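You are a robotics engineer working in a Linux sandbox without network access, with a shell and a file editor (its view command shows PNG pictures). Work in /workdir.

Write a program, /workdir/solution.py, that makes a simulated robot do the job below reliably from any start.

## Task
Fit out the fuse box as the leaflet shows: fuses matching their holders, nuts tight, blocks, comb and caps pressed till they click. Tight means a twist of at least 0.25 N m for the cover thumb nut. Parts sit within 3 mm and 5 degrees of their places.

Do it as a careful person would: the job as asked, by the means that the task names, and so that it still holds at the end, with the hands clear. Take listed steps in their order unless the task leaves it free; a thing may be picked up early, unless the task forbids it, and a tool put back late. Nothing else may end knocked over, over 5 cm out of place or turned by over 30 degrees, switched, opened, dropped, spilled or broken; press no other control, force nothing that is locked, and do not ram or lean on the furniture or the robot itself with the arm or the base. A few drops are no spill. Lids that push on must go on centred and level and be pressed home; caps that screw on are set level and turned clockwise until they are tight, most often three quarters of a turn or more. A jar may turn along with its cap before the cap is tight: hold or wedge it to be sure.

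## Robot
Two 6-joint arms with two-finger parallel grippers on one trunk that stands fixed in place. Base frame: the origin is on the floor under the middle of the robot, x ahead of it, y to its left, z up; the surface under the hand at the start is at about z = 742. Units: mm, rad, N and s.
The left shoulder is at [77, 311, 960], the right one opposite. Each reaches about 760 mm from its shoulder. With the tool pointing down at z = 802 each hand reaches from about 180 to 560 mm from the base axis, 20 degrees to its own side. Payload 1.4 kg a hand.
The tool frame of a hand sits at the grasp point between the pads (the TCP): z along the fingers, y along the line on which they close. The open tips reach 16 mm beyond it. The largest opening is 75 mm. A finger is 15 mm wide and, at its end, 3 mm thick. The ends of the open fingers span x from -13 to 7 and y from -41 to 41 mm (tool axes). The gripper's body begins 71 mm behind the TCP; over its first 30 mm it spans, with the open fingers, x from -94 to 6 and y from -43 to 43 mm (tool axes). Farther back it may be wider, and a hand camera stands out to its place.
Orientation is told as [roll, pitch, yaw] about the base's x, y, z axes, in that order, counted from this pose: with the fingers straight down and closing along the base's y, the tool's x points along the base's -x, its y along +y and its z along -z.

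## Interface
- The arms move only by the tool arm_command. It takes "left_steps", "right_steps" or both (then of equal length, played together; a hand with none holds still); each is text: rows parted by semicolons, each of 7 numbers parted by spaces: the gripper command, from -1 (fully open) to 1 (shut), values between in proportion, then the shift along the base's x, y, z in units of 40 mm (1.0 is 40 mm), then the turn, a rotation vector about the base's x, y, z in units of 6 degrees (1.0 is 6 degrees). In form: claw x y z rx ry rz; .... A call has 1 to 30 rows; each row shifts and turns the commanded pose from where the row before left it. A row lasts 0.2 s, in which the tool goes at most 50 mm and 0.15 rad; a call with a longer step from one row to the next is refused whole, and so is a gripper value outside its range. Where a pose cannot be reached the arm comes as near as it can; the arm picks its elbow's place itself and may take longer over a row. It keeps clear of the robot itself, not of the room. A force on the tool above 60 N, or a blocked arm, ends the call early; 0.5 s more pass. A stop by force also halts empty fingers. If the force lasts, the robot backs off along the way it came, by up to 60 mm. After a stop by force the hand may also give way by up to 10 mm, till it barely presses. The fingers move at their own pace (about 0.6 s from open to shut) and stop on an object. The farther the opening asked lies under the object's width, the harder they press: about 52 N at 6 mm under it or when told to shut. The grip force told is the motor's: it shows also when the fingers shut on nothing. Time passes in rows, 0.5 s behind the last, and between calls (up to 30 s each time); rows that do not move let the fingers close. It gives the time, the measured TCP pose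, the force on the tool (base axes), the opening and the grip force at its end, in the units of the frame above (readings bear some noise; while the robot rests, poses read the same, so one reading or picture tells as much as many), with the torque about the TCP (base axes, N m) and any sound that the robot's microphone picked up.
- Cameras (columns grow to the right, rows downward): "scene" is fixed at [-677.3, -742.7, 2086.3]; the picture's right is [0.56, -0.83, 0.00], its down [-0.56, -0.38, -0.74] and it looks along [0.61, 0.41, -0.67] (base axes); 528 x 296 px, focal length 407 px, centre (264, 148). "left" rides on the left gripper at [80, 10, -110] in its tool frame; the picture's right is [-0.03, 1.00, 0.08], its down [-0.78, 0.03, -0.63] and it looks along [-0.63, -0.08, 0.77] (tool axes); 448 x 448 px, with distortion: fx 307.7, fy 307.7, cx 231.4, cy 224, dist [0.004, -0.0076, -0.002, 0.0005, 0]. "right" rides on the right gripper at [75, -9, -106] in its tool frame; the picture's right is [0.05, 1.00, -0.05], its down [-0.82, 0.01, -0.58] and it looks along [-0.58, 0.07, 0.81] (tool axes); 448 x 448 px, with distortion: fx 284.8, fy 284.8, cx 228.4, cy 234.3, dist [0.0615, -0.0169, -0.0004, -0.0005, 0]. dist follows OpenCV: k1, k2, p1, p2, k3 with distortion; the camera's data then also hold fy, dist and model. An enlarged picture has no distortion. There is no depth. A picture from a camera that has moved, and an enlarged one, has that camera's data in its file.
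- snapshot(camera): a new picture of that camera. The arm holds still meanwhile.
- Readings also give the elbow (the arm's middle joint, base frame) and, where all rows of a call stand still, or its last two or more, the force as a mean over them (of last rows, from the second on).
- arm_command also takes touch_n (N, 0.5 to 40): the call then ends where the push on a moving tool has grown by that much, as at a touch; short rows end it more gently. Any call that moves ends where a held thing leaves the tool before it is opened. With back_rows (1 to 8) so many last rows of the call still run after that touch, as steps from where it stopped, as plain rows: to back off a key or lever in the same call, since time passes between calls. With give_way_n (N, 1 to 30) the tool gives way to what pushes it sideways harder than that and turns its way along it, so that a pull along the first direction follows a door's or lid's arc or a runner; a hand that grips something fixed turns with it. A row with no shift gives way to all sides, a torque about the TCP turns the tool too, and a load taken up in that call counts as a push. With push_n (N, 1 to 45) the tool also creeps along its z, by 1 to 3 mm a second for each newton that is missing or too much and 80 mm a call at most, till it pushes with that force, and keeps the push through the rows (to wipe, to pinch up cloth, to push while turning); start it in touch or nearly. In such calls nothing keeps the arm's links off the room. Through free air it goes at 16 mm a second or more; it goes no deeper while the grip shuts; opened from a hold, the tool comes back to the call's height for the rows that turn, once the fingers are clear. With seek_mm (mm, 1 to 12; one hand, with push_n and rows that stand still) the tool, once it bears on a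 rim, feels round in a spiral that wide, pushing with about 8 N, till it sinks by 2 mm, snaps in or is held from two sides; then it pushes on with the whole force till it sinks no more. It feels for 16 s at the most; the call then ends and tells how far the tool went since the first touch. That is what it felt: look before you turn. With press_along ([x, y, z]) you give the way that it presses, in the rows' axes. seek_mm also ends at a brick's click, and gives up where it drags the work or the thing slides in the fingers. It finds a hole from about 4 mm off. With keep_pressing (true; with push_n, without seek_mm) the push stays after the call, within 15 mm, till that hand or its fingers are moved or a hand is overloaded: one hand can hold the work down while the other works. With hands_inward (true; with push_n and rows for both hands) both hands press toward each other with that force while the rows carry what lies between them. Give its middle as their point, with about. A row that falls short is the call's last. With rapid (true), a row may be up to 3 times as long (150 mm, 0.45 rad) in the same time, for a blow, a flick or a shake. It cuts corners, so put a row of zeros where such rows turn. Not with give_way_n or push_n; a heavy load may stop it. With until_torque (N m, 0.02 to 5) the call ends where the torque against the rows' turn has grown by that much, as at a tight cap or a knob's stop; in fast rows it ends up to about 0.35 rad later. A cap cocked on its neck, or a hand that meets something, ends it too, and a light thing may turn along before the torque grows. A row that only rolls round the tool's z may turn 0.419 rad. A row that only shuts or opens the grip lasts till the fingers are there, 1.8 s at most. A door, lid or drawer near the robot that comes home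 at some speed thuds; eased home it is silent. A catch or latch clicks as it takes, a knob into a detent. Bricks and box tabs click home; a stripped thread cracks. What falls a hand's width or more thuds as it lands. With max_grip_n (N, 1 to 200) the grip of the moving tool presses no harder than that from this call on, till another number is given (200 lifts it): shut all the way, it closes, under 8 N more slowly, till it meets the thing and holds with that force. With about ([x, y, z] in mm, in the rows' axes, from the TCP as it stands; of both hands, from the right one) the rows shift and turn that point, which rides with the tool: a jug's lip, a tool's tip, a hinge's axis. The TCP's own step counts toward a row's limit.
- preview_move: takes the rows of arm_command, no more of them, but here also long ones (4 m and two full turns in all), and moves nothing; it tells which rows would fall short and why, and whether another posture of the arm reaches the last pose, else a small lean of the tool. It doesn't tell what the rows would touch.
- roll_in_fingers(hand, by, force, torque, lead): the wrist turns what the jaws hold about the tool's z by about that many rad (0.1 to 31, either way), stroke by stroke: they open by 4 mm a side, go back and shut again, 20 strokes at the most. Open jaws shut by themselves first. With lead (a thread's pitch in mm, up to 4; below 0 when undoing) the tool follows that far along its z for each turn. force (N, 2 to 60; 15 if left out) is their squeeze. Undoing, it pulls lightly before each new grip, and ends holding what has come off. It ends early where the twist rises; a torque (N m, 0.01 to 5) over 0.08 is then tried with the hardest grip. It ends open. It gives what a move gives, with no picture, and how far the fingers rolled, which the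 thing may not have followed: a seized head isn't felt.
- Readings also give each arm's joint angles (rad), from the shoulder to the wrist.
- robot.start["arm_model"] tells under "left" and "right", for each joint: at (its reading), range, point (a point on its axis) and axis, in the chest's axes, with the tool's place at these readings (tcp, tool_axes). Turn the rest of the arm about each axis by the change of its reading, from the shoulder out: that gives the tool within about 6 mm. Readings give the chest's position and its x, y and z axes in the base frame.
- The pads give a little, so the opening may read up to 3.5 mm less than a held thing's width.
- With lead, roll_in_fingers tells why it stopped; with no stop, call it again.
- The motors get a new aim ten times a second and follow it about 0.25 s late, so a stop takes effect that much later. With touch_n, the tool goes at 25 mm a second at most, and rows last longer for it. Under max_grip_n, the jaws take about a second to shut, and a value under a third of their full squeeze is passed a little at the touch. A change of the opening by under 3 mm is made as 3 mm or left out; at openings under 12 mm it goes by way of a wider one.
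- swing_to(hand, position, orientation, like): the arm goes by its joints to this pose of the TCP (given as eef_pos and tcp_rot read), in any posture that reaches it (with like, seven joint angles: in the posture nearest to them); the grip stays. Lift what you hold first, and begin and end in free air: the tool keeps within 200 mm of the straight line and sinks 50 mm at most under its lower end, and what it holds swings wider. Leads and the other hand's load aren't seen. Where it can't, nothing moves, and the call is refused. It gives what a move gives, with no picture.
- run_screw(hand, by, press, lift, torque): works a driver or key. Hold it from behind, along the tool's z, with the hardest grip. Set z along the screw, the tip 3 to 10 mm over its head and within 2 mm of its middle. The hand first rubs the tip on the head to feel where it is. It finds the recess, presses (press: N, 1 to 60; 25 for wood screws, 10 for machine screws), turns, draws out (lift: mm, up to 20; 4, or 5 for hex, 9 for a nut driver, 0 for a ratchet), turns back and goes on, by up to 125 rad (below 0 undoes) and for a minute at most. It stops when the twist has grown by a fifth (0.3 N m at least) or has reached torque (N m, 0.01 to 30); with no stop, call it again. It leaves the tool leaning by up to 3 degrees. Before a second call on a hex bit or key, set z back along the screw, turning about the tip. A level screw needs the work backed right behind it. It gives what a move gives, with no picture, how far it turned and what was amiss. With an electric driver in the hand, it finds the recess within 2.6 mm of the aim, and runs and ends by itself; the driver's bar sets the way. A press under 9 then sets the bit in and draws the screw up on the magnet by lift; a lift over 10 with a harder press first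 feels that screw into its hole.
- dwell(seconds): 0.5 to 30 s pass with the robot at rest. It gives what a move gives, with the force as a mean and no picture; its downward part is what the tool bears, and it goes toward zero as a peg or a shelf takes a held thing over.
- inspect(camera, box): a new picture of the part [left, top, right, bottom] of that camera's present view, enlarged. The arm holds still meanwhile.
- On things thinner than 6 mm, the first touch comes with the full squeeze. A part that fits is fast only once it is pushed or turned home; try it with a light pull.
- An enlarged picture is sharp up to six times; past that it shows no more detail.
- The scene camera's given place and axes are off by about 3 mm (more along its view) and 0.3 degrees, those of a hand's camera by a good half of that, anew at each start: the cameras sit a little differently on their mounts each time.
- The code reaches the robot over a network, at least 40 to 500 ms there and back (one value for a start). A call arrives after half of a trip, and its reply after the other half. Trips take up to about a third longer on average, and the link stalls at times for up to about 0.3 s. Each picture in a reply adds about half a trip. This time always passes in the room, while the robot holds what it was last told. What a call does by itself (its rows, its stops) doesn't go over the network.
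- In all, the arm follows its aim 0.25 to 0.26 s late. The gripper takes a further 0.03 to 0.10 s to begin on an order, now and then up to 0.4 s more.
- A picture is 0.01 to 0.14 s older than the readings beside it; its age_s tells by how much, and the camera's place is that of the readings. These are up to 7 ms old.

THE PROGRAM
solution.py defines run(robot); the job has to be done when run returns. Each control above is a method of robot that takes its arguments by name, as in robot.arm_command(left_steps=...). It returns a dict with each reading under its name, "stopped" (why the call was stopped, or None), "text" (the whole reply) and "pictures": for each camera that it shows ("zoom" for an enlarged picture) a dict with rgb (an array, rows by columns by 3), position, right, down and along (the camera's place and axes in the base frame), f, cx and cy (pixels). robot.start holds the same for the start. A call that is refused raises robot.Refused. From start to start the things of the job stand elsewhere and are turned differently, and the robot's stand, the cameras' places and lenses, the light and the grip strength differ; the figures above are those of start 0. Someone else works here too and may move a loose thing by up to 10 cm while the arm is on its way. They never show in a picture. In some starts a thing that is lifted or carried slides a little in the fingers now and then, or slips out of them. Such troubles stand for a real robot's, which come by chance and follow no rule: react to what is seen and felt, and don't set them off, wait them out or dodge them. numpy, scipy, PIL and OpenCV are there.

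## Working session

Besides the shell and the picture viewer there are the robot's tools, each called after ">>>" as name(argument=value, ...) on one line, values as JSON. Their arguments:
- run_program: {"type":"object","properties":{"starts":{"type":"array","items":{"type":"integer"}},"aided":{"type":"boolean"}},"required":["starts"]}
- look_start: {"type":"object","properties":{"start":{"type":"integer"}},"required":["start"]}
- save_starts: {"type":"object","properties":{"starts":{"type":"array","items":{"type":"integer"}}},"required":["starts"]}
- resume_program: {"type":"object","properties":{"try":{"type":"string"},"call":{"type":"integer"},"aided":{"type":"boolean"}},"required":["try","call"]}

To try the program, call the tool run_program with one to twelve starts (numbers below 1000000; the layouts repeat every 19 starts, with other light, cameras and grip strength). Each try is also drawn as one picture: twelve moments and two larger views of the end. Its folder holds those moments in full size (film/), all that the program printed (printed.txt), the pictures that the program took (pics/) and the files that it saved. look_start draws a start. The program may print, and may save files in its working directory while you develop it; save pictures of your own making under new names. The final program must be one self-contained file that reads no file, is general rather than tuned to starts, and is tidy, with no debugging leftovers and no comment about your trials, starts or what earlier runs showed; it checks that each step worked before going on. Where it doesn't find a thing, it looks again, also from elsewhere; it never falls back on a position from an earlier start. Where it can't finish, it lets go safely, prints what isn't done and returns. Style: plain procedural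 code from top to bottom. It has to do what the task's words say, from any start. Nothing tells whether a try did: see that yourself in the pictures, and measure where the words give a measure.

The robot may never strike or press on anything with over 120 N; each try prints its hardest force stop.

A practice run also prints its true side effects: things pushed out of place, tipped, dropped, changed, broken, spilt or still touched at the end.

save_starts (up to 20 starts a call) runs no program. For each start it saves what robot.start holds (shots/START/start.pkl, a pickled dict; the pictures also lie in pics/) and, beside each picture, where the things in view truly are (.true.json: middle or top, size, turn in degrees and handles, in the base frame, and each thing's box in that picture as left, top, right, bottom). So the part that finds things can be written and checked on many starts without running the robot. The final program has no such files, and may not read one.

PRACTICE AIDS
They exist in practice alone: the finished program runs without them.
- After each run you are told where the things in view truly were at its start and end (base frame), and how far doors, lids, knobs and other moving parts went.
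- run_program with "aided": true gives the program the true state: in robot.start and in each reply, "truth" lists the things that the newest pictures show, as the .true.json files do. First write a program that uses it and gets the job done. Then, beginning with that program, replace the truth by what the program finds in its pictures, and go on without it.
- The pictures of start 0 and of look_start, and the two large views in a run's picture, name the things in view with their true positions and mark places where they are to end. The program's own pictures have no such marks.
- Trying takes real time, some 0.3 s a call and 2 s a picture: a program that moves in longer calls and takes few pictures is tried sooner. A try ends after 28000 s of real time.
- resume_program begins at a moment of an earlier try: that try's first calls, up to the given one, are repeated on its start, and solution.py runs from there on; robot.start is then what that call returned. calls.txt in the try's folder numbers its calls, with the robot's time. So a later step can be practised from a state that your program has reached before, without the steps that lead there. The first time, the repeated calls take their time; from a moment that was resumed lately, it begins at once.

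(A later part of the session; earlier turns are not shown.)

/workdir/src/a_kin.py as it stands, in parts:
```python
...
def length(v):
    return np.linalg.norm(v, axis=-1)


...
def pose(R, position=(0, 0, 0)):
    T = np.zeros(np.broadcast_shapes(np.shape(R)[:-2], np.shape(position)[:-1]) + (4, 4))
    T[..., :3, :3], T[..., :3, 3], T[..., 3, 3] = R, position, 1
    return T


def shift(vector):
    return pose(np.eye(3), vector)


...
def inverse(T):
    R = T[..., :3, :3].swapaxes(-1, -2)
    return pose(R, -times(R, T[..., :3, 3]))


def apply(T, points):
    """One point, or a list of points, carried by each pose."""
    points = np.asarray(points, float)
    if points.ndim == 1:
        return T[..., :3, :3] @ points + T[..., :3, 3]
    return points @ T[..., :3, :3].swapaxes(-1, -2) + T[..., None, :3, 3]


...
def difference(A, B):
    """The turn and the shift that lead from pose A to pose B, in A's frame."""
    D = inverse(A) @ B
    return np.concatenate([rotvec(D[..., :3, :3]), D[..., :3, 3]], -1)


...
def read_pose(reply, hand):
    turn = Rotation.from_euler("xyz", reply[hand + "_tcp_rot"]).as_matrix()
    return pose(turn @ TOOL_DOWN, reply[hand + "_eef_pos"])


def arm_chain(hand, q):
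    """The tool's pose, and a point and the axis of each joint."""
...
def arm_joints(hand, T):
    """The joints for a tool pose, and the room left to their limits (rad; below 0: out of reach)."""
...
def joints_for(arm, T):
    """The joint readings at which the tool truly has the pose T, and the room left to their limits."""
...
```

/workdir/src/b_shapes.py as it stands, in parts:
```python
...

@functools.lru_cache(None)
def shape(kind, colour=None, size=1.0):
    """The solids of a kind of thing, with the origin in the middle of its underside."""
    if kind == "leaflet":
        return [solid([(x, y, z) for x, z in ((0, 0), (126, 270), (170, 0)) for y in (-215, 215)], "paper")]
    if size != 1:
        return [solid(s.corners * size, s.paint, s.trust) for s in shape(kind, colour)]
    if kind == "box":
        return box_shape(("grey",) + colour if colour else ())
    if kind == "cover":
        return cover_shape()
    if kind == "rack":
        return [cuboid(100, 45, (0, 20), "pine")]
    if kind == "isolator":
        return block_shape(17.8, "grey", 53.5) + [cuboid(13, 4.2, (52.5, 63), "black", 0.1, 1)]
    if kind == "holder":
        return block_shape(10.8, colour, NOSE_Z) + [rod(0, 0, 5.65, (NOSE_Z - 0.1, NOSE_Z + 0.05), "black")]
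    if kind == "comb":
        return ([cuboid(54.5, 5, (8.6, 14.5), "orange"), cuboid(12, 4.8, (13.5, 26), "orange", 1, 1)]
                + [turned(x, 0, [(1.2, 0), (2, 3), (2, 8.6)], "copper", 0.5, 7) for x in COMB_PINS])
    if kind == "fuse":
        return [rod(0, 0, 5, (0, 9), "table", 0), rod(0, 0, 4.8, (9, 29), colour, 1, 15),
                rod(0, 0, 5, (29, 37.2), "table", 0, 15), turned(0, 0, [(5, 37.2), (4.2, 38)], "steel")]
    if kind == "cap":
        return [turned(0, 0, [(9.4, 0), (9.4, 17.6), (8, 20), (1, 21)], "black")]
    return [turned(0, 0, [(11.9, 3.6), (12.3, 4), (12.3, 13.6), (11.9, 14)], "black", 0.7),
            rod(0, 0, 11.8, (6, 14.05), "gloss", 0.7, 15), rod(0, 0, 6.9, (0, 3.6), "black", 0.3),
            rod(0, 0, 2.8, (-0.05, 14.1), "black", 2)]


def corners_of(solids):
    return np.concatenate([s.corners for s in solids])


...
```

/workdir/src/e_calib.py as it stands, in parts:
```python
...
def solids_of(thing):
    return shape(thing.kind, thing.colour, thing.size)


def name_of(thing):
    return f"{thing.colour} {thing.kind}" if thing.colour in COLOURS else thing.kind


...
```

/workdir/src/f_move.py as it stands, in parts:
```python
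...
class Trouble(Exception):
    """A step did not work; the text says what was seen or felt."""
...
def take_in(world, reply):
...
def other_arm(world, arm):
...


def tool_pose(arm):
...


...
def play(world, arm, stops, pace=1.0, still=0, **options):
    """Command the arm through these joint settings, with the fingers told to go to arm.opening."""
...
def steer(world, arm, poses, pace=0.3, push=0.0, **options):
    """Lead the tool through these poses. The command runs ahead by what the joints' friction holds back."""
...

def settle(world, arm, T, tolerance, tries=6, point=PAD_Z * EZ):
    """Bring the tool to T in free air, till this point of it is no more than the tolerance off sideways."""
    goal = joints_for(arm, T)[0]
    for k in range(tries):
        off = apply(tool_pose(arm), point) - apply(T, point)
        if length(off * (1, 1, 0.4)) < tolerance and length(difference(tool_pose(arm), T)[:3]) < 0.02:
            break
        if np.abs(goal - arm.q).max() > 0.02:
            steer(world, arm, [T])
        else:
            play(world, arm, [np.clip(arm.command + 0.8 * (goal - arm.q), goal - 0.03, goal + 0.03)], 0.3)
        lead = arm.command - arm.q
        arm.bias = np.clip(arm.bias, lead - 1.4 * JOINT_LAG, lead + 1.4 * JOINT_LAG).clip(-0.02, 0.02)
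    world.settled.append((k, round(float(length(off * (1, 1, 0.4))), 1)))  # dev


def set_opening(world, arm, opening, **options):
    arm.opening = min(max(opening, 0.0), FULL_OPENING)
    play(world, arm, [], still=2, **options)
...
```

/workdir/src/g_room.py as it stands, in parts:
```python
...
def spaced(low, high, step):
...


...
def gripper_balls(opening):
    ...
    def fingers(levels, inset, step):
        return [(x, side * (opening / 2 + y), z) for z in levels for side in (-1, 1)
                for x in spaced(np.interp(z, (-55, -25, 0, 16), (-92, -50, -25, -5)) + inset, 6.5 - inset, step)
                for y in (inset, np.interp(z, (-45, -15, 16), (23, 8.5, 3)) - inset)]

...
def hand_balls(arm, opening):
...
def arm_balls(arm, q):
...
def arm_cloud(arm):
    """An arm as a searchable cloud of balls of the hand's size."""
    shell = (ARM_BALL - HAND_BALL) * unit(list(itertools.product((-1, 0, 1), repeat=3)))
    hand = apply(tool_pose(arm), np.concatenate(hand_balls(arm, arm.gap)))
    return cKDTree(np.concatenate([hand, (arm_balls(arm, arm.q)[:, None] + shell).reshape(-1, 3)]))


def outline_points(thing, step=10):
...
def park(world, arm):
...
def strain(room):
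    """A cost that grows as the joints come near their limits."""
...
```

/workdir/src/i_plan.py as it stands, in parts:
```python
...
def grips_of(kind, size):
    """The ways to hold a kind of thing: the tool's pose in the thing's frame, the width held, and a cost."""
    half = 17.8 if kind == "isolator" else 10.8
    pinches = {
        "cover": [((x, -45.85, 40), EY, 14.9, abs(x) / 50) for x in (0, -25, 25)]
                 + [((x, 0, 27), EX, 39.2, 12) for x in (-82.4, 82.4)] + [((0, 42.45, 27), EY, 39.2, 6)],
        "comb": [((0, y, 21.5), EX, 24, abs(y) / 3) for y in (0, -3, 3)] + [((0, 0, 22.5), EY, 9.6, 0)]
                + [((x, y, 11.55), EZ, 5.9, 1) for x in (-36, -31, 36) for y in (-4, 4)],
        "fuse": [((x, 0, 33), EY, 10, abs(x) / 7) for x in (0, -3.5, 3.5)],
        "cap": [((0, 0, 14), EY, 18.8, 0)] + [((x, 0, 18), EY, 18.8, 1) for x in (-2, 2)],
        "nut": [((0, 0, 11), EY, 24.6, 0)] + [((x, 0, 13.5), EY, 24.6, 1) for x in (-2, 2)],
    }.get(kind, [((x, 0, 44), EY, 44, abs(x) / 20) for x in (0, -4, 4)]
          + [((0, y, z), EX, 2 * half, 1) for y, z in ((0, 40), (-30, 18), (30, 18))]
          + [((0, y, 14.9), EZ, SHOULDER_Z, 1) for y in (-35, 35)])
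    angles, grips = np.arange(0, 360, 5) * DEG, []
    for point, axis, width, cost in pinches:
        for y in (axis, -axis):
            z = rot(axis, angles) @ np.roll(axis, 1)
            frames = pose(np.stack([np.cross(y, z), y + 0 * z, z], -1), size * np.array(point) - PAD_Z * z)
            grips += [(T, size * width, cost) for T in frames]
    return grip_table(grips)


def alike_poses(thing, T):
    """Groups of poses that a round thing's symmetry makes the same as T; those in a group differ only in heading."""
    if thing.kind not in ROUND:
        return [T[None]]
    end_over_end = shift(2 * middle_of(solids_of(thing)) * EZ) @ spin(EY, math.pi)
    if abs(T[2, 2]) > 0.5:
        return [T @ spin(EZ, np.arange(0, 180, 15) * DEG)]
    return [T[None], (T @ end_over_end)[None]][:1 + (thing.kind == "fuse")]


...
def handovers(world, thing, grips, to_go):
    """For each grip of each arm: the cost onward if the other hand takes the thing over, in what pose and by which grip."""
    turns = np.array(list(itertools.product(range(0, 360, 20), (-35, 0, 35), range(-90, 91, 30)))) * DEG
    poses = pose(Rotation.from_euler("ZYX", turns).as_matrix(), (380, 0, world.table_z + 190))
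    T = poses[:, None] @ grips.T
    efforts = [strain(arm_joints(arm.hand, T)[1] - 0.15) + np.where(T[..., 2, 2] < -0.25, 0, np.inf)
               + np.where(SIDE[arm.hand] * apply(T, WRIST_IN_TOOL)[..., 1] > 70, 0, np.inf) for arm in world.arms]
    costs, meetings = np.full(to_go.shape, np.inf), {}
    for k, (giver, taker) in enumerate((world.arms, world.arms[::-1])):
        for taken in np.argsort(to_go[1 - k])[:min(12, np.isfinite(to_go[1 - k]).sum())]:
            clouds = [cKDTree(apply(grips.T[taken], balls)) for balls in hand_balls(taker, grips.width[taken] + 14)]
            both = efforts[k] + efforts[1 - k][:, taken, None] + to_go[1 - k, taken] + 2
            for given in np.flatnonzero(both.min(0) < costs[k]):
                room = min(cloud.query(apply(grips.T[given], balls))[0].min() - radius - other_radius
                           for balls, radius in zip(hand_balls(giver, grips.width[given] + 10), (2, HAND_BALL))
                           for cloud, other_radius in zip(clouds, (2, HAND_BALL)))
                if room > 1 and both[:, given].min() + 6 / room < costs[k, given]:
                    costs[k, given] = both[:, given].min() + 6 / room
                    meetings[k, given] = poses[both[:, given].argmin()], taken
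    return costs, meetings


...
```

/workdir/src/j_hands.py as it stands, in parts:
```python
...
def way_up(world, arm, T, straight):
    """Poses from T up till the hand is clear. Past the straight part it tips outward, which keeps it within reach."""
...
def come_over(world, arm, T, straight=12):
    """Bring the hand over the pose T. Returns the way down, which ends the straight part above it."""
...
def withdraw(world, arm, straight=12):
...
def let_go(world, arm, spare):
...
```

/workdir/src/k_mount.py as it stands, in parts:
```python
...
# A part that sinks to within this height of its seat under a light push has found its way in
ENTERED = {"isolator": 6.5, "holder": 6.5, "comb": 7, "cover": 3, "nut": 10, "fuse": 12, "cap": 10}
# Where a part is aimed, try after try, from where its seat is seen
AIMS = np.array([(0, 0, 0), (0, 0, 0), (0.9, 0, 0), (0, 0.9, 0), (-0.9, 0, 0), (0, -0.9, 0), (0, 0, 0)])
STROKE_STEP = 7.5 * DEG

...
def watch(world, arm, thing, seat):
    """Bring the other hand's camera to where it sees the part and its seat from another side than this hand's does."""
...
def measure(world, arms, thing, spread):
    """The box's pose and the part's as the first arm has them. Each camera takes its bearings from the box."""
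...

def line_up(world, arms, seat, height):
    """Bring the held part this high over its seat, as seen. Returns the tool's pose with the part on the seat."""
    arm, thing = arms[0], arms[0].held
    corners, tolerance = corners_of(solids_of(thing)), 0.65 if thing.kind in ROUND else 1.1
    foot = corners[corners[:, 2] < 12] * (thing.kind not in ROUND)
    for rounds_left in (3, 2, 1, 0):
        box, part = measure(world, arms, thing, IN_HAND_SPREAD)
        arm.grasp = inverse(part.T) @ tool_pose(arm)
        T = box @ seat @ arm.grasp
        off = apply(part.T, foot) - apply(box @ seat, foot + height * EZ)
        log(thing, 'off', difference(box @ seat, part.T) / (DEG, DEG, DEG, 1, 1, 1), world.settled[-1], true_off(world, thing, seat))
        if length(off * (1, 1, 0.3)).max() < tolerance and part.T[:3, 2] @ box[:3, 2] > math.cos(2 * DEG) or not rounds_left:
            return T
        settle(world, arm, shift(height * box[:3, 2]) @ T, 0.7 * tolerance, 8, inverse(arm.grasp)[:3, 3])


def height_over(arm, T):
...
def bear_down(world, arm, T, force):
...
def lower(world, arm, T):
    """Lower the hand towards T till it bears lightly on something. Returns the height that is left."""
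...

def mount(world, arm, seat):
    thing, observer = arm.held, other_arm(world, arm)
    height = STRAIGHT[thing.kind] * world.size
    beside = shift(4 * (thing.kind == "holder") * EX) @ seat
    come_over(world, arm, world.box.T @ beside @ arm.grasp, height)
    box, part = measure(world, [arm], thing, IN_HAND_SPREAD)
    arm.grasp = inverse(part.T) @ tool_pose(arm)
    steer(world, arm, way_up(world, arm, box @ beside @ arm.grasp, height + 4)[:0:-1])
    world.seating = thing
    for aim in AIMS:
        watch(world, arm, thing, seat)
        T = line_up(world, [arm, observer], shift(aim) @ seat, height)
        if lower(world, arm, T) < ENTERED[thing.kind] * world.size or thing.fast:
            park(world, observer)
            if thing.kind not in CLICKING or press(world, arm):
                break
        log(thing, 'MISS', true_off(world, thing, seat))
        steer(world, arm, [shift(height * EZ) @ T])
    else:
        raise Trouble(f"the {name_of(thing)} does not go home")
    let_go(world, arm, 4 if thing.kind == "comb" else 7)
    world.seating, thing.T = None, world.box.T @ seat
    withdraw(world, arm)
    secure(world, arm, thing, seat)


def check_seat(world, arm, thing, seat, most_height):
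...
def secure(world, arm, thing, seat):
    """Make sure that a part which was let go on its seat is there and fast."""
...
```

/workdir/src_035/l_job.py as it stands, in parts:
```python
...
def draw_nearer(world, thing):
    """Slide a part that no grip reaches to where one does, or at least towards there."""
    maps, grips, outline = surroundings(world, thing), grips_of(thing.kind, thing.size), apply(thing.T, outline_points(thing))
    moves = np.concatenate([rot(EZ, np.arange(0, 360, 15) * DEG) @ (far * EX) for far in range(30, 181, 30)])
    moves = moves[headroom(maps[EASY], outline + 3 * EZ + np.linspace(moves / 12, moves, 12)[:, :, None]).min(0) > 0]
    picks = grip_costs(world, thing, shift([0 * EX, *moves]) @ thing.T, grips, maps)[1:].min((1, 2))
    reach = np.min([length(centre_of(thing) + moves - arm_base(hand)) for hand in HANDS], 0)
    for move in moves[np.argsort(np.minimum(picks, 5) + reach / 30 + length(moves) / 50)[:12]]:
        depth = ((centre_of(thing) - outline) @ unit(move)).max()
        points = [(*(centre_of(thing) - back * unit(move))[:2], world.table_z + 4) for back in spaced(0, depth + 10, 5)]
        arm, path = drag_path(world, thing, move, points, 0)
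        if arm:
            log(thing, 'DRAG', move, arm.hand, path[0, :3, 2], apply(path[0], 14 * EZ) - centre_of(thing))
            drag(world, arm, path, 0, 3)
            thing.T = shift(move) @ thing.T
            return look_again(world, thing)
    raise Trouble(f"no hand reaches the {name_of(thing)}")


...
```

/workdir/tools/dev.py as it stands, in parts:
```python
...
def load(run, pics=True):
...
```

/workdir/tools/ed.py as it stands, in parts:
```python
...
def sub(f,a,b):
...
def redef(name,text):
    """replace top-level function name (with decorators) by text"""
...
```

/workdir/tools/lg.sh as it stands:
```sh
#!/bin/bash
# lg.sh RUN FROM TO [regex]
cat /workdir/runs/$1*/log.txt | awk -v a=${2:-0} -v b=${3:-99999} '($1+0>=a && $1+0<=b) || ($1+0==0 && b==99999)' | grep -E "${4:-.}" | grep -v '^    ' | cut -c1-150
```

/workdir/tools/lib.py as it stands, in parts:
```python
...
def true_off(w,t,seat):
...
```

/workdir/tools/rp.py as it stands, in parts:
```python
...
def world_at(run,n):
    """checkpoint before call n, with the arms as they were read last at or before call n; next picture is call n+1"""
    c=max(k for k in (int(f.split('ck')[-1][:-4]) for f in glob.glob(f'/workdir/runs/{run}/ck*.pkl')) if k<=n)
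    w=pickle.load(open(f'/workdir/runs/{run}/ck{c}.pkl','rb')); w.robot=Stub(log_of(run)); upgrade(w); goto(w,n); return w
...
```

```bash
cd /workdir; cat tools/lib.py tools/sv.py
```

```text
import glob as _g, sys as _s
_s.path[:0]=['/workdir/tools']
for _f in sorted(_g.glob('/workdir/src/*.py')): exec(compile(open(_f).read(),_f,'exec'))
from dev import load, decode, rundir
from mont import mont
np.set_printoptions(precision=2,suppress=True,linewidth=170)
def campose(p):
    u,_,vt=np.linalg.svd(np.stack([p['right'],p['down'],p['along']],1)); return pose(u@vt,p['position'])
import time as _time
def _fmt(x):
    if isinstance(x,(float,np.floating)): return f'{x:.2f}'.replace('0.','.',1) if abs(x)<1 else f'{x:.1f}'
    if isinstance(x,np.ndarray): return '['+' '.join(f'{v:.0f}' if abs(v)>30 else f'{v:.1f}' for v in x.ravel())+']'
    return str(x)
PICS=[None]
def log(thing,*a,draw=None):
    tag=''
    if draw is not None and PICS[0] is not None:
        views,solids,T=draw; ims=[]
        for v in views:
            im=np.ascontiguousarray(v.image[:,:,::-1]); C=inverse(v.camera); e=edge_samples(v,solids,C@T,v.riders+[(s,C@P) for s,P in getattr(v,'hiding',[])],6)
            for u in e.at: im[int(round(u[1])),int(round(u[0]))]=(255,0,255)
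            ims.append(im)
        PICS[0]+=1; tag=f'#{PICS[0]}'; cv2.imwrite(f'f{PICS[0]:03d}.jpg',np.hstack(ims),[cv2.IMWRITE_JPEG_QUALITY,92,cv2.IMWRITE_JPEG_SAMPLING_FACTOR,cv2.IMWRITE_JPEG_SAMPLING_FACTOR_444])
    print(getattr(ROBOT[0],'n',''), '' if thing is None else (thing.colour[0] if isinstance(thing.colour,str) else '')+thing.kind[:4],*map(_fmt,a),tag,file=LOG[0],flush=True)
LOG=[_s.stdout]; ROBOT=[None]
def log_reply(r):
    ex=[k for k in r['text'].split('\n') if k.strip() and not k.startswith(('left_','right_','chest','time')) and 'joints allow' not in k]
    if ex: log(None,'>>',*ex)
def checkpoint(w):
    import pickle
    w.n=w.robot.n; pickle.dump(Record(**{**vars(w),'robot':None}),open(f'ck{w.n}.pkl','wb'))
NT=[0]
def log_trouble(e):
    NT[0]+=1
    if NT[0]>7: raise SystemExit('too many troubles')
    import traceback
    log(None,'TROUBLE',e,'@',*[f.name for f in traceback.extract_tb(e.__traceback__)[1:]])
def upgrade(w):
    for a in w.arms:
        if len(a.errors)==39: a.errors=np.delete(a.errors,[24,25,26])
    return w
_up=upgrade
def upgrade(w):
    _up(w)
    if not hasattr(w,'seating'):
        w.seating=None
        for t in w.things: t.grips_tried=[]; t.fast=False; t.last_seen=np.zeros(3)
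    return w
_NAME={'box':'fuse box base','cover':'fuse box cover','isolator':'isolator block','holder':'{} fuse holder','fuse':'{} cartridge fuse','comb':'busbar comb','cap':'fuse cap','nut':'cover thumb nut'}
def true_off(w,t,seat):
    tr=vars(w.robot).get('truth') or []
    b=[a for a in tr if a['name']=='fuse box base']; c=[a for a in tr if a['name']==_NAME[t.kind].format(t.colour)]
    if not b or not c: return 'T?'
    want=centre_of(t,w.box.T@seat)-centre_of(w.box)
    a=min(c,key=lambda a:length(np.subtract(a['centre'],b[0]['centre'])-want))
    return 'T'+_fmt((np.subtract(a['centre'],b[0]['centre'])-want)@w.box.T[:3,:3])+str(a.get('tilt'))
from lib import *
import time,pickle,os
MIX=float(os.environ.get('MIX',0))
STARTS=(1,2,3,4,5,6,7,8,9,29,11,12)
def truth_of(L):
    out=[]
    for e in L:
        t=e[3].get('truth',[]); t=t['things'] if isinstance(t,dict) else t
        for a in t:
            old=[b for b in out if b['name']==a['name'] and (np.linalg.norm(np.subtract(a['centre'],b['centre']))<10 or not('cap' in a['name'] or 'nut' in a['name']))]
            for b in old: out.remove(b)
            out.append(a)
    return out
def survey_views(s):
    L=load(f'/workdir/runs/008_start{s}'); r=L[0][3]
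    arms={h:Record(hand=h,errors=np.zeros(39),mount=inverse(read_pose(r,h))@campose(r['pictures'][h])) for h in HANDS}
    views=[]
    for n,name,kw,r in L:
        if 'left_eef_pos' in r: last=r
        if name=='inspect':
            p=r['pictures']['zoom']; a=arms[kw['camera']]; C=campose(p)
            views.append(Record(image=cv2.GaussianBlur(p['rgb'],(0,0),.7),f=p['f'],centre=np.array([p['cx'],p['cy']])-.5,camera=C,arm=a,q=(1-MIX)*arm_joints(a.hand,C@inverse(a.mount))[0]+MIX*read_joints(last,a.hand),riders=[(gripper_shape(75),inverse(a.mount))]))
    for a in arms.values():
        px=np.concatenate([v.image[::4,::4].reshape(-1,3) for v in views if v.arm is a]); px=px[px.max(1)<245]; px=px[px.min(1)>np.percentile(px.min(1),92)]
        a.gains=1/np.median(px/px.mean(1,keepdims=True),0).astype(np.float32)
    for v in views: v.tints=tint_map(v)
    return arms,views,truth_of(L)
PAL=np.array([(70,50,40),(255,255,255),(130,130,140),(0,0,0),(0,0,255),(255,0,0),(0,200,0),(255,255,0),(255,120,0),(220,170,120),(90,0,90)],np.uint8)[:,::-1]
def bgr(v): return np.ascontiguousarray(v.image[:,:,::-1].clip(0,255).astype(np.uint8))
def draw(view,bodies,z=1):
    im=cv2.resize(bgr(view),None,fx=z,fy=z,interpolation=cv2.INTER_CUBIC); B=[(s,inverse(view.camera)@T) for s,T in bodies]
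    for i,(s,T) in enumerate(B):
        e=edge_samples(view,s,T,B[:i]+B[i+1:]+view.riders,3)
        for u in e.at: cv2.circle(im,tuple(((u+.5)*z-.5).round().astype(int)),0 if z<2 else 1,(255,0,255),-1)
    return im
NAME={'box':'fuse box base','cover':'fuse box cover','rack':'fuse rack','isolator':'isolator block','holder':'{} fuse holder','fuse':'{} cartridge fuse','comb':'busbar comb','cap':'fuse cap','nut':'cover thumb nut','leaflet':'leaflet'}
def err(t,tr):
    c=[np.array(a['centre']) for a in tr if a['name']==NAME[t.kind].format(t.colour)]
    if t.T is None: return np.full(3,999.)
    return min((centre_of(t)-a for a in c),key=length,default=np.full(3,np.nan))
def surveyed(d,tints=False):
    w,looks=pickle.load(open(d+'/survey.pkl','rb'))
    for v in itertools.chain(*looks):
        v.image=cv2.imdecode(v.image,1)
        if tints: v.tints=tint_map(v)
    return w,looks
def stage1(d):
    """world and looks after the first calibration (cached)"""
    import lib; from dev import Replay
    f=d+'/stage1.pkl'
    if not os.path.exists(f):
        class Stop(Exception): pass
        def stop(world,views,thorough): raise Stop(views)
        old=lib.find_in,lib.look_from; lib.find_in=stop; lib.look_from=lambda w,*a,**k:take_in(w,w.robot.arm_command()); w=new_world(Replay(d)); LOG[0]=open(os.devnull,'w')
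        try: survey(w)
        except Stop as e: views=e.args[0]
        lib.find_in,lib.look_from=old; w.robot=None; LOG[0]=_sys.stdout
        for v in views: v.image=cv2.imencode('.jpg',v.image,[cv2.IMWRITE_JPEG_QUALITY,98,cv2.IMWRITE_JPEG_SAMPLING_FACTOR,cv2.IMWRITE_JPEG_SAMPLING_FACTOR_444])[1]; v.tints=None
        pickle.dump((w,views),open(f,'wb'))
    w,views=pickle.load(open(f,'rb'))
    for v in views: v.image=cv2.imdecode(v.image,1)
    return w,with_tints(views)
import sys as _sys
def aligned(w,tr):
    """errors of the things after the best rigid match to the truth"""
    th=[t for t in w.things if t.T is not None and t.kind not in('leaflet','rack') and length(err(t,tr))<35]; A=np.array([centre_of(t) for t in th]); B=A-[err(t,tr) for t in th]
    R=Rotation.align_vectors(B-B.mean(0),A-A.mean(0))[0]; return th,R.apply(A-A.mean(0))-(B-B.mean(0)),pose(R.as_matrix(),B.mean(0))@shift(-A.mean(0))
```

```bash
cd /workdir; for d in runs/039_*; do echo "== $d"; grep -E "TROUBLE" $d/log.txt | cut -c1-170; done; echo; for k in isol hold comb cove fuse cap nut; do echo -n "$k: "; cat runs/039_*/log.txt | grep -E "^[0-9]+ .?$k examine" | awk '{print $4}' | sort -n | tr '\n' ' ' | cut -c1-130; echo; done
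```

```text
== runs/039_start191
786  TROUBLE that is out of the right arm's reach @ fit_part deliver hand_over steer 
== runs/039_start192
== runs/039_start197
706  TROUBLE stopped in row 1 (left hand): the force on the tool passed its limit at 60 N (the readings are from after the stop); the commanded pose is now the measured o
745  TROUBLE that is out of the left arm's reach @ fit_part deliver hand_over steer 
1122  TROUBLE the nut is not on its seat @ fit_part deliver mount secure check_seat 
1496  TROUBLE the nut could not be brought to its seat @ fit_part deliver 
1600  TROUBLE the fingers closed to 0.0 mm, not on the nut @ fit_part deliver pick_up close_on 
1931  TROUBLE the nut could not be brought to its seat @ fit_part deliver 
2083  TROUBLE the fingers closed to 0.0 mm, not on the nut @ fit_part deliver pick_up close_on 
== runs/039_start203
1514  TROUBLE the red fuse does not go home @ fit_part deliver mount 
1997  TROUBLE the arm did not get there @ fit_part deliver mount watch travel play 
2049  TROUBLE the arm did not get there @ fit_part deliver mount watch travel play 
== runs/039_start204
640  TROUBLE the fingers closed to 9.2 mm, not on the comb @ fit_part deliver pick_up close_on 
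1150  TROUBLE stopped in row 6 (right hand): the held thing left the tool; the commanded pose is now the measured one @ fit_part deliver mount secure tighten steer play 
1527  TROUBLE the blue fuse does not go home @ fit_part deliver mount 
1882  TROUBLE the blue fuse does not go home @ fit_part deliver mount 
2233  TROUBLE the blue fuse does not go home @ fit_part deliver mount 
2585  TROUBLE the blue fuse does not go home @ fit_part deliver mount 
== runs/039_start205
1262  TROUBLE the nut could not be brought to its seat @ fit_part deliver 
1401  TROUBLE the nut could not be brought to its seat @ fit_part deliver 
1540  TROUBLE the nut could not be brought to its seat @ fit_part deliver 
1678  TROUBLE the nut could not be brought to its seat @ fit_part deliver 
1822  TROUBLE the nut could not be brought to its seat @ fit_part deliver 
== runs/039_start206
655  TROUBLE that is out of the right arm's reach @ fit_part deliver hand_over steer 
968  TROUBLE the arm did not get there @ fit_part deliver mount watch travel play 
== runs/039_start207
944  TROUBLE that is out of the left arm's reach @ fit_part deliver hand_over steer 
1043  TROUBLE stopped in row 5 (right hand): the held thing left the tool; the commanded pose is now the measured one @ fit_part deliver put_down come_over travel play 
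1093  TROUBLE the fingers closed to 0.0 mm, not on the cover @ fit_part deliver pick_up close_on 
1118  TROUBLE the fingers closed to 0.0 mm, not on the cover @ fit_part deliver pick_up close_on 
1144  TROUBLE the fingers closed to 0.0 mm, not on the cover @ fit_part deliver pick_up close_on 
1168  TROUBLE the fingers closed to 0.0 mm, not on the cover @ fit_part deliver pick_up close_on 

isol: .59 .62 .67 .73 .74 .76 .78 .78 .79 .79 .81 .83 .84 .85 .87 .88 .90 .91 .91 .92 .93 .94 .95 .96 .96 .97 

hold: .01 .61 .71 .73 .74 .74 .75 .75 .75 .76 .76 .77 .77 .78 .78 .78 .79 .79 .79 .79 .79 .79 .80 .80 .80 .80 .80 .80 .80 .81 .81 .81 .8

comb: .16 .20 .56 .62 .64 .66 .67 .67 .68 .68 .68 .69 .69 .70 .71 .71 .73 .73 .74 .74 .75 .75 .76 .77 .78 .78 .78 .78 .78 .79 .79 .81 .8

cove: .66 .67 .70 .70 .71 .73 .73 .74 .79 .80 .81 .83 .85 .86 .86 .87 .88 .88 .88 .89 .89 .89 .89 .90 .90 .90 .92 

fuse: .65 .69 .71 .71 .72 .72 .73 .73 .73 .74 .75 .76 .76 .76 .79 .79 .80 .80 .81 .81 .81 .81 .82 .83 .83 .84 .84 .84 .85 .87 .88 .88 .8

cap: .00 .00 .00 .00 .00 .00 .00 .00 .01 .03 .08 .10 .11 .14 .16 .17 .19 .22 .38 .40 .44 .79 .81 .81 .86 .87 .87 .87 .89 .90 .90 .90 .9

nut: .02 .05 .10 .15 .16 .17 .17 .17 .19 .19 .19 .20 .23 .24 .25 .25 .26 .29 .32 .40 .42 .42 .44 .44 .44 .45 .45 .45 .45 .45 .45 .45 .4
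```

```bash
cd /workdir; for k in isol hold comb cove fuse cap nut; do echo "$k miss $(cat runs/039_*/log.txt | grep -cE "^[0-9]+ .?$k MISS") done $(cat runs/039_*/log.txt | grep -cE "^[0-9]+ .?$k DONE") off $(cat runs/039_*/log.txt | grep -cE "^[0-9]+ .?$k off")"; done; grep -E "DONE" runs/039_start203/log.txt | awk '{printf "%s %s; ", $1, $2}'; echo; tail -3 runs/039_start203/calls.txt | cut -c1-150; tools/lg.sh 039_start197 2120 2150 | tail -22
```

```text
isol miss 0 done 8 off 18
hold miss 2 done 32 off 87
comb miss 1 done 8 off 38
cove miss 2 done 7 off 28
fuse miss 36 done 4 off 157
cap miss 0 done 4 off 16
nut miss 13 done 6 off 77
300 isol; 395 bhold; 493 rhold; 601 ghold; 653 yhold; 757 comb; 829 cove; 1004 nut; 1180 nut; 1257 bfuse; 1617 rfuse; 1689 gfuse; 1760 yfuse; 1826 cap; 1903 cap; 1973 cap; 2163 cap; 
2166 3343.6 s arm_command
2167 3345.4 s dwell
2168 3347.2 s dwell
2120  >> stops so far: 1, the hardest at 60 N 
2121 nut examine .49 [368 -367 743] [1.2 2.0 -2.9] #327
2122  >> stops so far: 1, the hardest at 60 N 
2126  >> stops so far: 1, the hardest at 60 N 
2127 nut examine .53 [367 -366 743] [1.8 1.6 -0.6] #328
2128  >> stops so far: 1, the hardest at 60 N 
2129 nut examine .17 [368 -357 743] [0.8 0.8 0.0] #329
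2130  >> stops so far: 1, the hardest at 60 N 
2131 nut examine .52 [367 -366 743] [1.5 -0.1 -0.6] #330
2132  >> stops so far: 1, the hardest at 60 N 
2133 nut examine .80 [366 -366 743] [2.3 -0.6 -0.8] #331
2133 nut LEG right 7.4 table 24.8 25 [369 -366] 
2134  >> stops so far: 1, the hardest at 60 N 
2135  >> stops so far: 1, the hardest at 60 N 
2136 nut examine .85 [369 -366 743] [1.7 1.9 -1.2] #332
2137  >> stops so far: 1, the hardest at 60 N 
2138  >> stops so far: 1, the hardest at 60 N 
2139  >> stops so far: 1, the hardest at 60 N 
2140  >> stops so far: 1, the hardest at 60 N 
2141  >> stops so far: 1, the hardest at 60 N 
2142  >> stops so far: 2, the hardest at 60 N stopped in row 1 (right hand): the force on the tool passed its limit at 60 N (the readings are from aft
2143  >> stops so far: 2, the hardest at 60 N 
```

```bash
cd /workdir; sed -i "s/and 'joints allow' not in k\]/and 'joints allow' not in k and 'stops so far' not in k]/" tools/lib.py; tools/lg.sh 039_start197 1000 1620 'nut (LEG|exam|closed|SEAT|MISS|in hand)|TROU' | cut -c1-110 | head -70;  tools/lg.sh 039_start197 2030 2150 'nut (LEG|exam|closed|SEAT|MISS|in hand)|TROU' | cut -c1-110 | head -8
```

```text
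1076 nut SEATED? .74 [0.0 0.6 -0.1 2.5 -1.0 -0.6] 
1076 nut LEG right .10 seat .00 23.1 [327 -332] 
1080 nut examine .77 [327 -332 743] [2.5 0.7 -1.1] #122
1087 nut closed 21.8 23.1 [0.0 0.1 0.0 1.0 0.4 1.7] 
1089 nut in hand .83 [0.2 1.4 0.9 1.0 -0.3 -2.6] #123
1116 nut SEATED? .14 [-0.7 -0.4 -1.0 6.8 -0.4 1.5] 
1119 nut SEATED? .27 [3.3 3.7 3.9 -0.6 -3.1 2.7] 
1122 nut SEATED? .27 [-1.9 -2.3 -0.1 -5.5 -5.2 2.4] 
1122  TROUBLE the nut is not on its seat @ fit_part deliver mount secure check_seat 
1132 nut SEATED? .30 [-1.4 4.0 -0.4 1.0 -1.0 1.3] 
1135 nut SEATED? .30 [-1.5 4.4 -5.1 1.1 -3.3 2.5] 
1138 nut SEATED? .31 [-1.5 -8.1 -0.5 -6.5 -0.3 4.9] 
1144 nut examine .54 [384 -307 743] [-0.2 -1.7 -0.8] #134
1146 nut examine .45 [495 -153 743] [2.3 0.0 0.0] #135
1148 nut examine .19 [384 -317 743] [1.4 0.1 0.0] #136
1150 nut examine .87 [383 -309 743] [0.5 1.9 -0.8] #137
1150 nut LEG right 6.2 table 15.0 25 [384 -307] 
1152 nut examine .76 [384 -307 743] [1.7 -2.2 -1.2] #138
1160 nut closed 21.8 25 [0.2 -0.1 0.0 0.1 0.0 0.6] 
1162 nut in hand .65 [-2.8 -3.3 0.4 -0.3 -0.3 0.9] #139
1165 nut in hand .66 [-2.7 0.2 0.3 -0.2 -0.6 0.1] #140
1172 nut examine .85 [360 -380 743] [-2.0 0.8 -1.2] #141
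1172 nut LEG right 6.2 table 15.0 25 [358 -379] 
1174 nut examine .85 [358 -379 743] [-0.4 -1.4 -1.1] #142
1183 nut closed 21.8 25 [0.3 -0.0 0.2 -0.4 -0.4 0.1] 
1185 nut in hand .59 [2.5 1.1 0.3 1.2 -0.4 0.5] #143
1187 nut in hand .71 [2.8 0.3 -0.0 -0.0 0.6 -0.2] #144
1195 nut examine .83 [359 -379 743] [-2.5 1.7 -1.3] #145
1195 nut LEG right 6.2 table 15.0 25 [357 -378] 
1197 nut examine .78 [356 -378 743] [-0.3 1.3 -1.2] #146
1208 nut closed 23.0 25 [0.0 0.1 0.1 0.1 -0.1 0.6] 
1210 nut in hand .72 [-1.8 -2.2 0.4 2.1 0.0 -0.3] #147
1212 nut in hand .73 [-1.2 0.0 0.3 0.2 -0.4 -0.3] #148
1223 nut examine .79 [358 -381 743] [-0.4 -0.2 -1.0] #149
1223 nut LEG right 6.2 table 15.0 25 [358 -381] 
1225 nut examine .82 [358 -381 743] [-0.3 -1.5 -1.6] #150
1229 nut closed 23.0 25 [-0.2 0.4 -0.0 -0.6 0.1 1.8] 
1231 nut in hand .80 [0.6 1.4 0.1 0.6 -0.8 -3.2] #151
1233 nut in hand .84 [-0.0 0.6 0.1 0.4 -0.1 -1.0] #152
1242 nut examine .80 [358 -380 743] [-1.3 -0.3 -1.3] #153
1242 nut LEG right 6.4 table 24.8 25 [357 -381] 
1244 nut examine .80 [357 -381 743] [0.3 -0.0 -0.7] #154
1251 nut closed 22.4 25 [0.4 0.1 -0.2 1.8 -2.0 0.9] 
1253 nut in hand .82 [1.1 -2.2 -0.0 0.1 0.8 -1.0] #155
1255 nut in hand .84 [0.8 -0.4 -0.1 0.1 0.2 0.0] #156
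1263 nut examine .80 [359 -380 743] [0.3 -0.4 -0.8] #157
1263 nut LEG right 6.4 table 24.8 25 [360 -381] 
1266 nut examine .83 [360 -381 743] [-1.5 -0.7 -1.3] #158
1272 nut closed 18.6 25 [0.1 0.3 0.4 0.9 -0.8 -2.2] 
1274 nut in hand .74 [0.1 -1.7 -1.0 1.1 -2.6 -0.6] #159
1276 nut in hand .82 [-0.3 -0.3 -1.0 0.5 -0.3 -0.5] #160
1283 nut examine .84 [360 -380 743] [-1.9 -0.9 -1.2] #161
1283 nut LEG right 6.4 table 24.8 25 [358 -381] 
1285 nut examine .84 [358 -381 743] [1.0 0.6 -0.9] #162
1295 nut closed 17.0 25 [-0.4 -0.3 0.3 -2.8 1.4 -2.9] 
1297 nut in hand .72 [0.6 -1.7 -0.8 1.6 2.0 -1.4] #163
1299 nut in hand .84 [0.3 1.2 -0.8 -0.4 0.2 0.4] #164
1308 nut examine .85 [359 -380 743] [-0.3 2.7 -0.6] #165
1308 nut LEG right 6.4 table 24.8 25 [359 -378] 
1311 nut examine .78 [359 -378 743] [-1.2 -0.3 -1.5] #166
1319 nut closed 18.2 25 [-0.2 0.6 0.2 2.1 0.3 -1.3] 
1321 nut in hand .70 [-0.2 -3.3 -1.0 0.1 -2.5 -1.2] #167
1324 nut in hand .76 [-0.7 -0.6 -0.8 0.6 -0.5 -0.6] #168
1333 nut examine .80 [360 -379 743] [-1.8 -0.8 -1.2] #169
1333 nut LEG right 6.4 table 24.8 25 [358 -380] 
1337 nut examine .66 [358 -380 743] [-0.2 3.3 -0.7] #170
1341 nut closed 22.4 25 [-0.0 0.3 -0.3 -0.5 0.5 0.9] 
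1343 nut in hand .80 [0.1 0.3 0.1 0.1 0.2 -2.5] #171
1346 nut in hand .82 [0.4 0.5 0.0 0.4 -0.0 -0.7] #172
1354 nut examine .64 [359 -380 743] [0.1 0.9 -3.8] #173
2031 nut examine .85 [358 -381 743] [-1.2 -0.7 -1.4] #310
2036 nut closed 18.2 25 [-0.3 0.5 0.3 1.7 0.4 -0.5] 
2038 nut in hand .76 [-0.3 -1.2 -0.0 -0.5 -2.7 -2.4] #311
2040 nut in hand .82 [-0.0 -0.6 -0.2 0.8 -0.1 -0.9] #312
2049 nut examine .78 [359 -380 743] [-1.2 -0.9 -1.6] #313
2049 nut LEG right 7.4 table 24.8 25 [358 -381] 
2052 nut examine .77 [358 -381 743] [0.6 1.1 -1.0] #314
2059 nut closed 23.0 25 [0.0 0.0 -0.2 0.1 0.2 0.5] 
```

```bash
cd /workdir; python3 tools/fm.py 300 039_197:327,328,331,332 && echo ok
```

```text
ok
```

View /tmp/a.png

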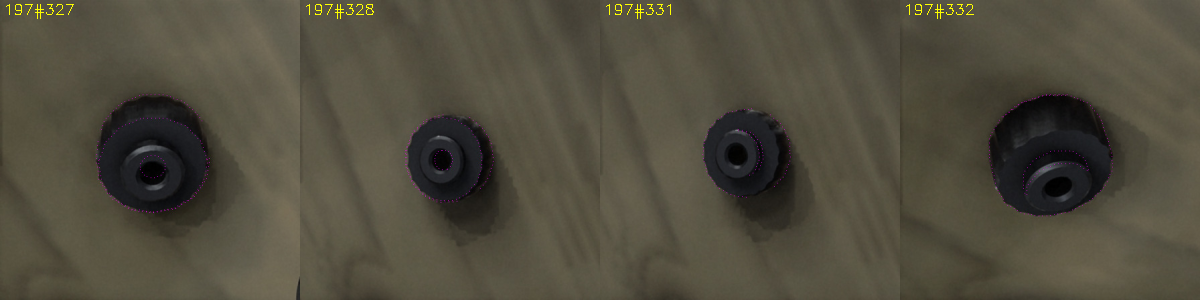

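```bash
cd /workdir; cp -r src src_039; cat > /tmp/e1.py <<'EOF'
import sys; sys.path.insert(0,'/workdir/tools')
from ed import *
redef('settle','''
def settle(world, arm, T, tolerance, tries=6, point=PAD_Z * EZ):
    """Bring the tool to T in free air, till this point of it is no more than the tolerance off sideways."""
    goal = joints_for(arm, T)[0]
    for k in range(tries):
        off, command = apply(tool_pose(arm), point) - apply(T, point), arm.command + 0.8 * (goal - arm.q)
        if length(off * (1, 1, 0.4)) < tolerance and length(difference(tool_pose(arm), T)[:3]) < 0.02:
            break
        if k == 0 and np.abs(goal - arm.q).max() > 0.02:
            steer(world, arm, [T])
        elif length(difference(*arm_chain(arm.hand, np.array([arm.q, command]))[0])[3:]) < 20:
            play(world, arm, [command], 0.3)
        else:
            break
        lead = arm.command - arm.q
        arm.bias = np.clip(arm.bias, lead - 1.4 * JOINT_LAG, lead + 1.4 * JOINT_LAG)
    world.settled.append((k, round(float(length(off * (1, 1, 0.4))), 1)))  # dev
''')
sub('k_','"nut": 10, "fuse": 12, "cap": 10}','"nut": 7.5, "fuse": 17, "cap": 10}')
sub('k_','''# Where a part is aimed, try after try, from where its seat is seen
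AIMS = np.array([(0, 0, 0), (0, 0, 0), (0.9, 0, 0), (0, 0.9, 0), (-0.9, 0, 0), (0, -0.9, 0), (0, 0, 0)])
''','''# After each look: how far aside, and towards where (degrees), a part that bears on the rim of its seat is tried next
PECKS = ((1.2, (0, 120, 240)), (1.2, (60, 180, 300)), (2.1, (30, 150, 270)), (2.1, (90, 210, 330)))
''')
redef('line_up','''
def line_up(world, arms, seat, height):
    """Bring the held part this high over its seat, as seen. Returns the tool's pose with the part on the seat."""
    arm, thing = arms[0], arms[0].held
    corners = corners_of(solids_of(thing))
    foot = corners[corners[:, 2] < 12] * (thing.kind not in ROUND)
    for rounds_left in (2, 1, 0):
        box, part = measure(world, arms, thing, IN_HAND_SPREAD)
        arm.grasp = inverse(part.T) @ tool_pose(arm)
        T = box @ seat @ arm.grasp
        off = apply(part.T, foot) - apply(box @ seat, foot + height * EZ)
        log(thing, 'off', difference(box @ seat, part.T) / (DEG, DEG, DEG, 1, 1, 1), world.settled[-1], true_off(world, thing, seat))
        if length(off * (1, 1, 0.3)).max() < 1.6 and part.T[:3, 2] @ box[:3, 2] > math.cos(2 * DEG) or not rounds_left:
            return T
        settle(world, arm, shift(height * EZ) @ T, 0.8, 5, inverse(arm.grasp)[:3, 3])
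''')
redef('press','''
def feel_in(world, arm, T, height, radius, angles):
    """Lower the held part into its seat; as long as it bears on the rim, lift it and try a little aside."""
    thing = arm.held
    for aside in (0 * EX, *(rot(EZ, np.multiply(angles, DEG)) @ (radius * EX))):
        over = shift(aside + height * EZ) @ T
        settle(world, arm, over, 0.5 if thing.kind in ROUND else 0.8, 6, inverse(arm.grasp)[:3, 3])
        log(thing, 'peck', aside @ world.box.T[:3, :3], world.settled[-1], true_off(world, thing, inverse(world.box.T) @ T @ inverse(arm.grasp)))
        if lower(world, arm, shift(aside) @ T) < ENTERED[thing.kind] * world.size or thing.fast:
            return True
        log(thing, 'MISS', true_off(world, thing, inverse(world.box.T) @ T @ inverse(arm.grasp)))
        steer(world, arm, [over])
    return False


def press(world, arm):
    """Push the held part down harder and harder till it clicks."""
    T = tool_pose(arm)
    for force in (10, 18, 26, 34, 41, 47, 52):
        if not arm.held.fast:
            bear_down(world, arm, T, force)
            log(None, 'press', force, (tool_pose(arm)[:3, 3] - T[:3, 3]) @ world.box.T[:3, :3], arm.force, arm.gap)
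    bear_down(world, arm, T, 2)
    return arm.held.fast
''')
redef('mount','''
def mount(world, arm, seat):
    thing, observer = arm.held, other_arm(world, arm)
    height = STRAIGHT[thing.kind] * world.size
    beside = shift(4 * (thing.kind == "holder") * EX) @ seat
    come_over(world, arm, world.box.T @ beside @ arm.grasp, height)
    box, part = measure(world, [arm], thing, IN_HAND_SPREAD)
    if part.support > 0.55:
        arm.grasp = inverse(part.T) @ tool_pose(arm)
    steer(world, arm, way_up(world, arm, box @ beside @ arm.grasp, height + 6)[:0:-1])
    world.seating = thing
    for radius, angles in PECKS:
        watch(world, arm, thing, seat)
        T = line_up(world, [arm, observer], seat, height)
        if feel_in(world, arm, T, height, radius, angles):
            park(world, observer)
            if thing.kind not in CLICKING or press(world, arm):
                break
            steer(world, arm, [shift(height * EZ) @ T])
    else:
        raise Trouble(f"the {name_of(thing)} does not go home")
    let_go(world, arm, 4 if thing.kind == "comb" else 7)
    world.seating, thing.T = None, world.box.T @ seat
    withdraw(world, arm)
    secure(world, arm, thing, seat)
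''')
sub('b_','[(11.9, 3.6), (12.3, 4), (12.3, 13.6), (11.9, 14)]','[(11.7, 3.6), (12.1, 4), (12.1, 13.6), (11.7, 14)]')
sub('b_','rod(0, 0, 11.8, (6, 14.05)','rod(0, 0, 11.6, (6, 14.05)')
sub('i_','np.arange(0, 180, 15)','np.arange(0, 360, 15)')
sub('i_','''"cap": [((0, 0, 14), EY, 18.8, 0)] +''','''"cap": [((0, 0, 14), EY, 18.8, 0), ((0, 0, 8), EY, 18.8, 1)] +''')
sub('i_','''"nut": [((0, 0, 11), EY, 24.6, 0)] +''','''"nut": [((0, 0, 11), EY, 24.6, 0), ((0, 0, 3), EY, 24.6, 1)] +''')
sub('i_','for x in (-36, -31, 36) for y in (-4, 4)]','for x in (-35.5, -31.5) for y in (-4, 4)]')
sub('i_','''            grips += [(T, size * width, cost) for T in frames]
''','''            grips += [(T, size * width, cost) for T in frames if kind != "comb" or axis is not EZ or between_pins(T, size)]
''')
sub('i_','''@functools.lru_cache(None)
def grips_of''','''def between_pins(T, size):
    """Whether a finger that lies against the underside of the comb's bar keeps clear of the pins."""
    x, _, z = apply(inverse(T), size * np.outer(COMB_PINS, EX)).T
    return np.max([z - 16, x - 7, 0.62 * (finger_back(z) - x)], 0).min() > 3.5


@functools.lru_cache(None)
def grips_of''')
sub('g_','''@functools.lru_cache(None)
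def gripper_balls''','''def finger_back(z):
    """How far a finger reaches along the tool's -x at this level; it tapers to its end."""
    return np.interp(z, (-55, -25, 0, 16), (-92, -50, -25, -5))


@functools.lru_cache(None)
def gripper_balls''')
sub('g_','spaced(np.interp(z, (-55, -25, 0, 16), (-92, -50, -25, -5)) + inset','spaced(finger_back(z) + inset')
sub('i_','''    efforts = [strain(arm_joints(arm.hand, T)[1] - 0.15) + np.where(T[..., 2, 2] < -0.25, 0, np.inf)
               + np.where(SIDE[arm.hand] * apply(T, WRIST_IN_TOOL)[..., 1] > 70, 0, np.inf) for arm in world.arms]
''','''    efforts = [np.where((T[..., 2, 2] < -0.25) & (SIDE[hand] * apply(T, WRIST_IN_TOOL)[..., 1] > 70),
                        strain(arm_joints(hand, np.stack([T, T @ shift(-50 * EZ)]))[1].min(0) - 0.15), np.inf) for hand in HANDS]
''')
sub('g_','''    hand = apply(tool_pose(arm), np.concatenate(hand_balls(arm, arm.gap)))
    return cKDTree(np.concatenate([hand, (arm_balls(arm, arm.q)[:, None] + shell).reshape(-1, 3)]))''','''    hand = apply(tool_pose(arm), np.concatenate(hand_balls(arm, arm.gap)))
    shoulder, elbow = arm_chain(arm.hand, arm.q)[1][1:3]
    balls = np.concatenate([spaced(shoulder, elbow, 30), arm_balls(arm, arm.q)])
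    return cKDTree(np.concatenate([hand, (balls[:, None] + shell).reshape(-1, 3)]))''')
EOF
python3 /tmp/e1.py; grep -hE "would meet|out of reach" runs/039_start20[36]/log.txt | cut -c1-330 | head; sed -n 120,171p src/e_calib.py
```

```text
1996  >> left hand out of reach, approached as far as the arm can: row 21 (row 21: the arm would meet the other arm; short by 28.0 mm and 0.035 rad) 
2048  >> left hand out of reach, approached as far as the arm can: row 21 (row 21: the arm would meet the other arm; short by 25.0 mm and 0.017 rad) 
967  >> right hand out of reach, approached as far as the arm can: row 3 (row 3: the arm would meet the other arm; short by 10.0 mm and 0.105 rad) 
        lead = max(group, key=lambda f: f.score)
        thing.T = laid_flat(world, thing, lead.fit.T)
    for f in group:
        if length(difference(f.fit.T, thing.T)[:3]) > 90 * DEG:
            signs = np.tile(np.diag(HALF_TURN)[:3], 2)
            f.fit.T, f.fit.information = f.fit.T @ HALF_TURN, f.fit.information * np.outer(signs, signs)
    return [sighting(f.look, thing, f.fit) for f in group]


def laid_flat(world, thing, T):
    """The pose nearest to T in which the thing rests on the table."""
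    upward = T[:3, np.abs(T[2, :3]).argmax()]
    T = pose(rot(np.cross(upward * np.sign(upward[2]), EZ)), centre_of(thing, T)) @ shift(-centre_of(thing, T)) @ T
    return shift((world.table_z - apply(T, corners_of(solids_of(thing)))[:, 2].min()) * EZ) @ T


def further_sightings(world, looks, thing):
    sightings, solids = [], solids_of(thing)
    for look in looks:
        seen = apply(inverse(look[0].camera), centre_of(thing))
        if length(seen) < 560 and seen[2] > 0.5 * length(seen):
            fit = fit_edges(look, solids, thing.T, bodies_of(world, thing), (2, 2, 2, 5, 5, 8), (4, 1.5))
            if fit.support > 0.45 and fit.seen > 50:
                sightings.append(sighting(look, thing, fit))
    return sightings


def update_cameras(looks):
    for view in itertools.chain(*looks):
        view.camera = true_camera(view.arm, view.arm.errors, view.q)


# ---------------------------------------------------------------------------
# Finding things with calibrated cameras
# ---------------------------------------------------------------------------
def without(view, bodies):
    """The view with the tints of these bodies hidden."""
    covered = outline_mask(view, [(solids, inverse(view.camera) @ T) for solids, T in bodies], 1)
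    return Record(**{**vars(view), "tints": np.where(covered, np.uint8(HIDDEN), view.tints)})


def candidates(world, views, thing, upright):
    """Places where the thing may lie, rated by the tints and edges of the views that show them; best first."""
    solids, found, large = solids_of(thing), [], thing.kind in ("box", "cover", "rack")
    views = [without(view, bodies_of(world)) for view in views[::3 if large else 1]]
    for rest in range(1 if upright else len(resting_poses(thing.kind, solids))):
        found += colour_search(views, thing, rest, world.table_z, 5 + len(views) // 2 if upright else 5)
    for guess in found:
        reaches = (16, 10, 5, 2.5) if large else (7, 4, 2)
        fit = fit_edges(guess.views[:4], solids, guess.T, bodies_of(world), (0.2, 0.2, 8, 10, 10, 0.3), reaches)
        guess.T, guess.support, guess.score = fit.T, fit.support, fit.support * math.sqrt(guess.colour)
    return sorted((f for f in found if f.score > 0.15), key=lambda f: -f.score)
```

```bash
cd /workdir; cat > /tmp/t1.py <<'EOF'
import sys; sys.path[:0]=['/workdir/tools']
from sv import *
import glob
for run,n,row in (('039_start203',1996,21),('039_start203',2048,21),('039_start206',967,3)):
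    d='/workdir/runs/'+run; L=load(d,False)
    ck=max((int(f.split('ck')[-1][:-4]) for f in glob.glob(d+'/ck*.pkl') if int(f.split('ck')[-1][:-4])<n)); w=pickle.load(open(f'{d}/ck{ck}.pkl','rb'))
    e=[x for x in L if x[0]==n][0]; p=[x for x in L if x[0]<n and 'left_eef_pos' in x[3]][-1]
    hand=[k for k in e[2] if 'steps' in k][0].split('_')[0]; take_in(w,p[3]); a=w.arms[HANDS.index(hand)]; o=other_arm(w,a)
    T=read_pose(p[3],hand); rows=np.array([[float(v) for v in r.split()] for r in e[2][hand+'_steps'].split(';')]); cl=arm_cloud(o); out=[]
    for r in rows:
        T=pose(rot(r[4:]*6*DEG)@T[:3,:3],T[:3,3]+40*r[1:4]); q=arm_joints(hand,T)[0]; dd=cl.query(arm_balls(a,q))[0]-56; out.append((round(dd.min()),int(dd.argmin())))
    print(len(rows),row,out[max(0,row-4):row+2], o.q)
EOF
python3 /tmp/t1.py
```

```text
26 21 [(107, 9), (76, 9), (51, 9), (35, 9), (30, 9), (37, 9)] [ 0.51  1.07  0.69  1.32  0.12 -1.94]
26 21 [(104, 9), (75, 9), (51, 9), (38, 9), (34, 9), (42, 9)] [ 0.51  1.06  0.69  1.31  0.12 -1.94]
6 3 [(-1, 9), (-23, 9), (-31, 9), (-37, 9), (-37, 9)] [-0.16  0.72  1.39  1.03 -0.5  -1.49]
```

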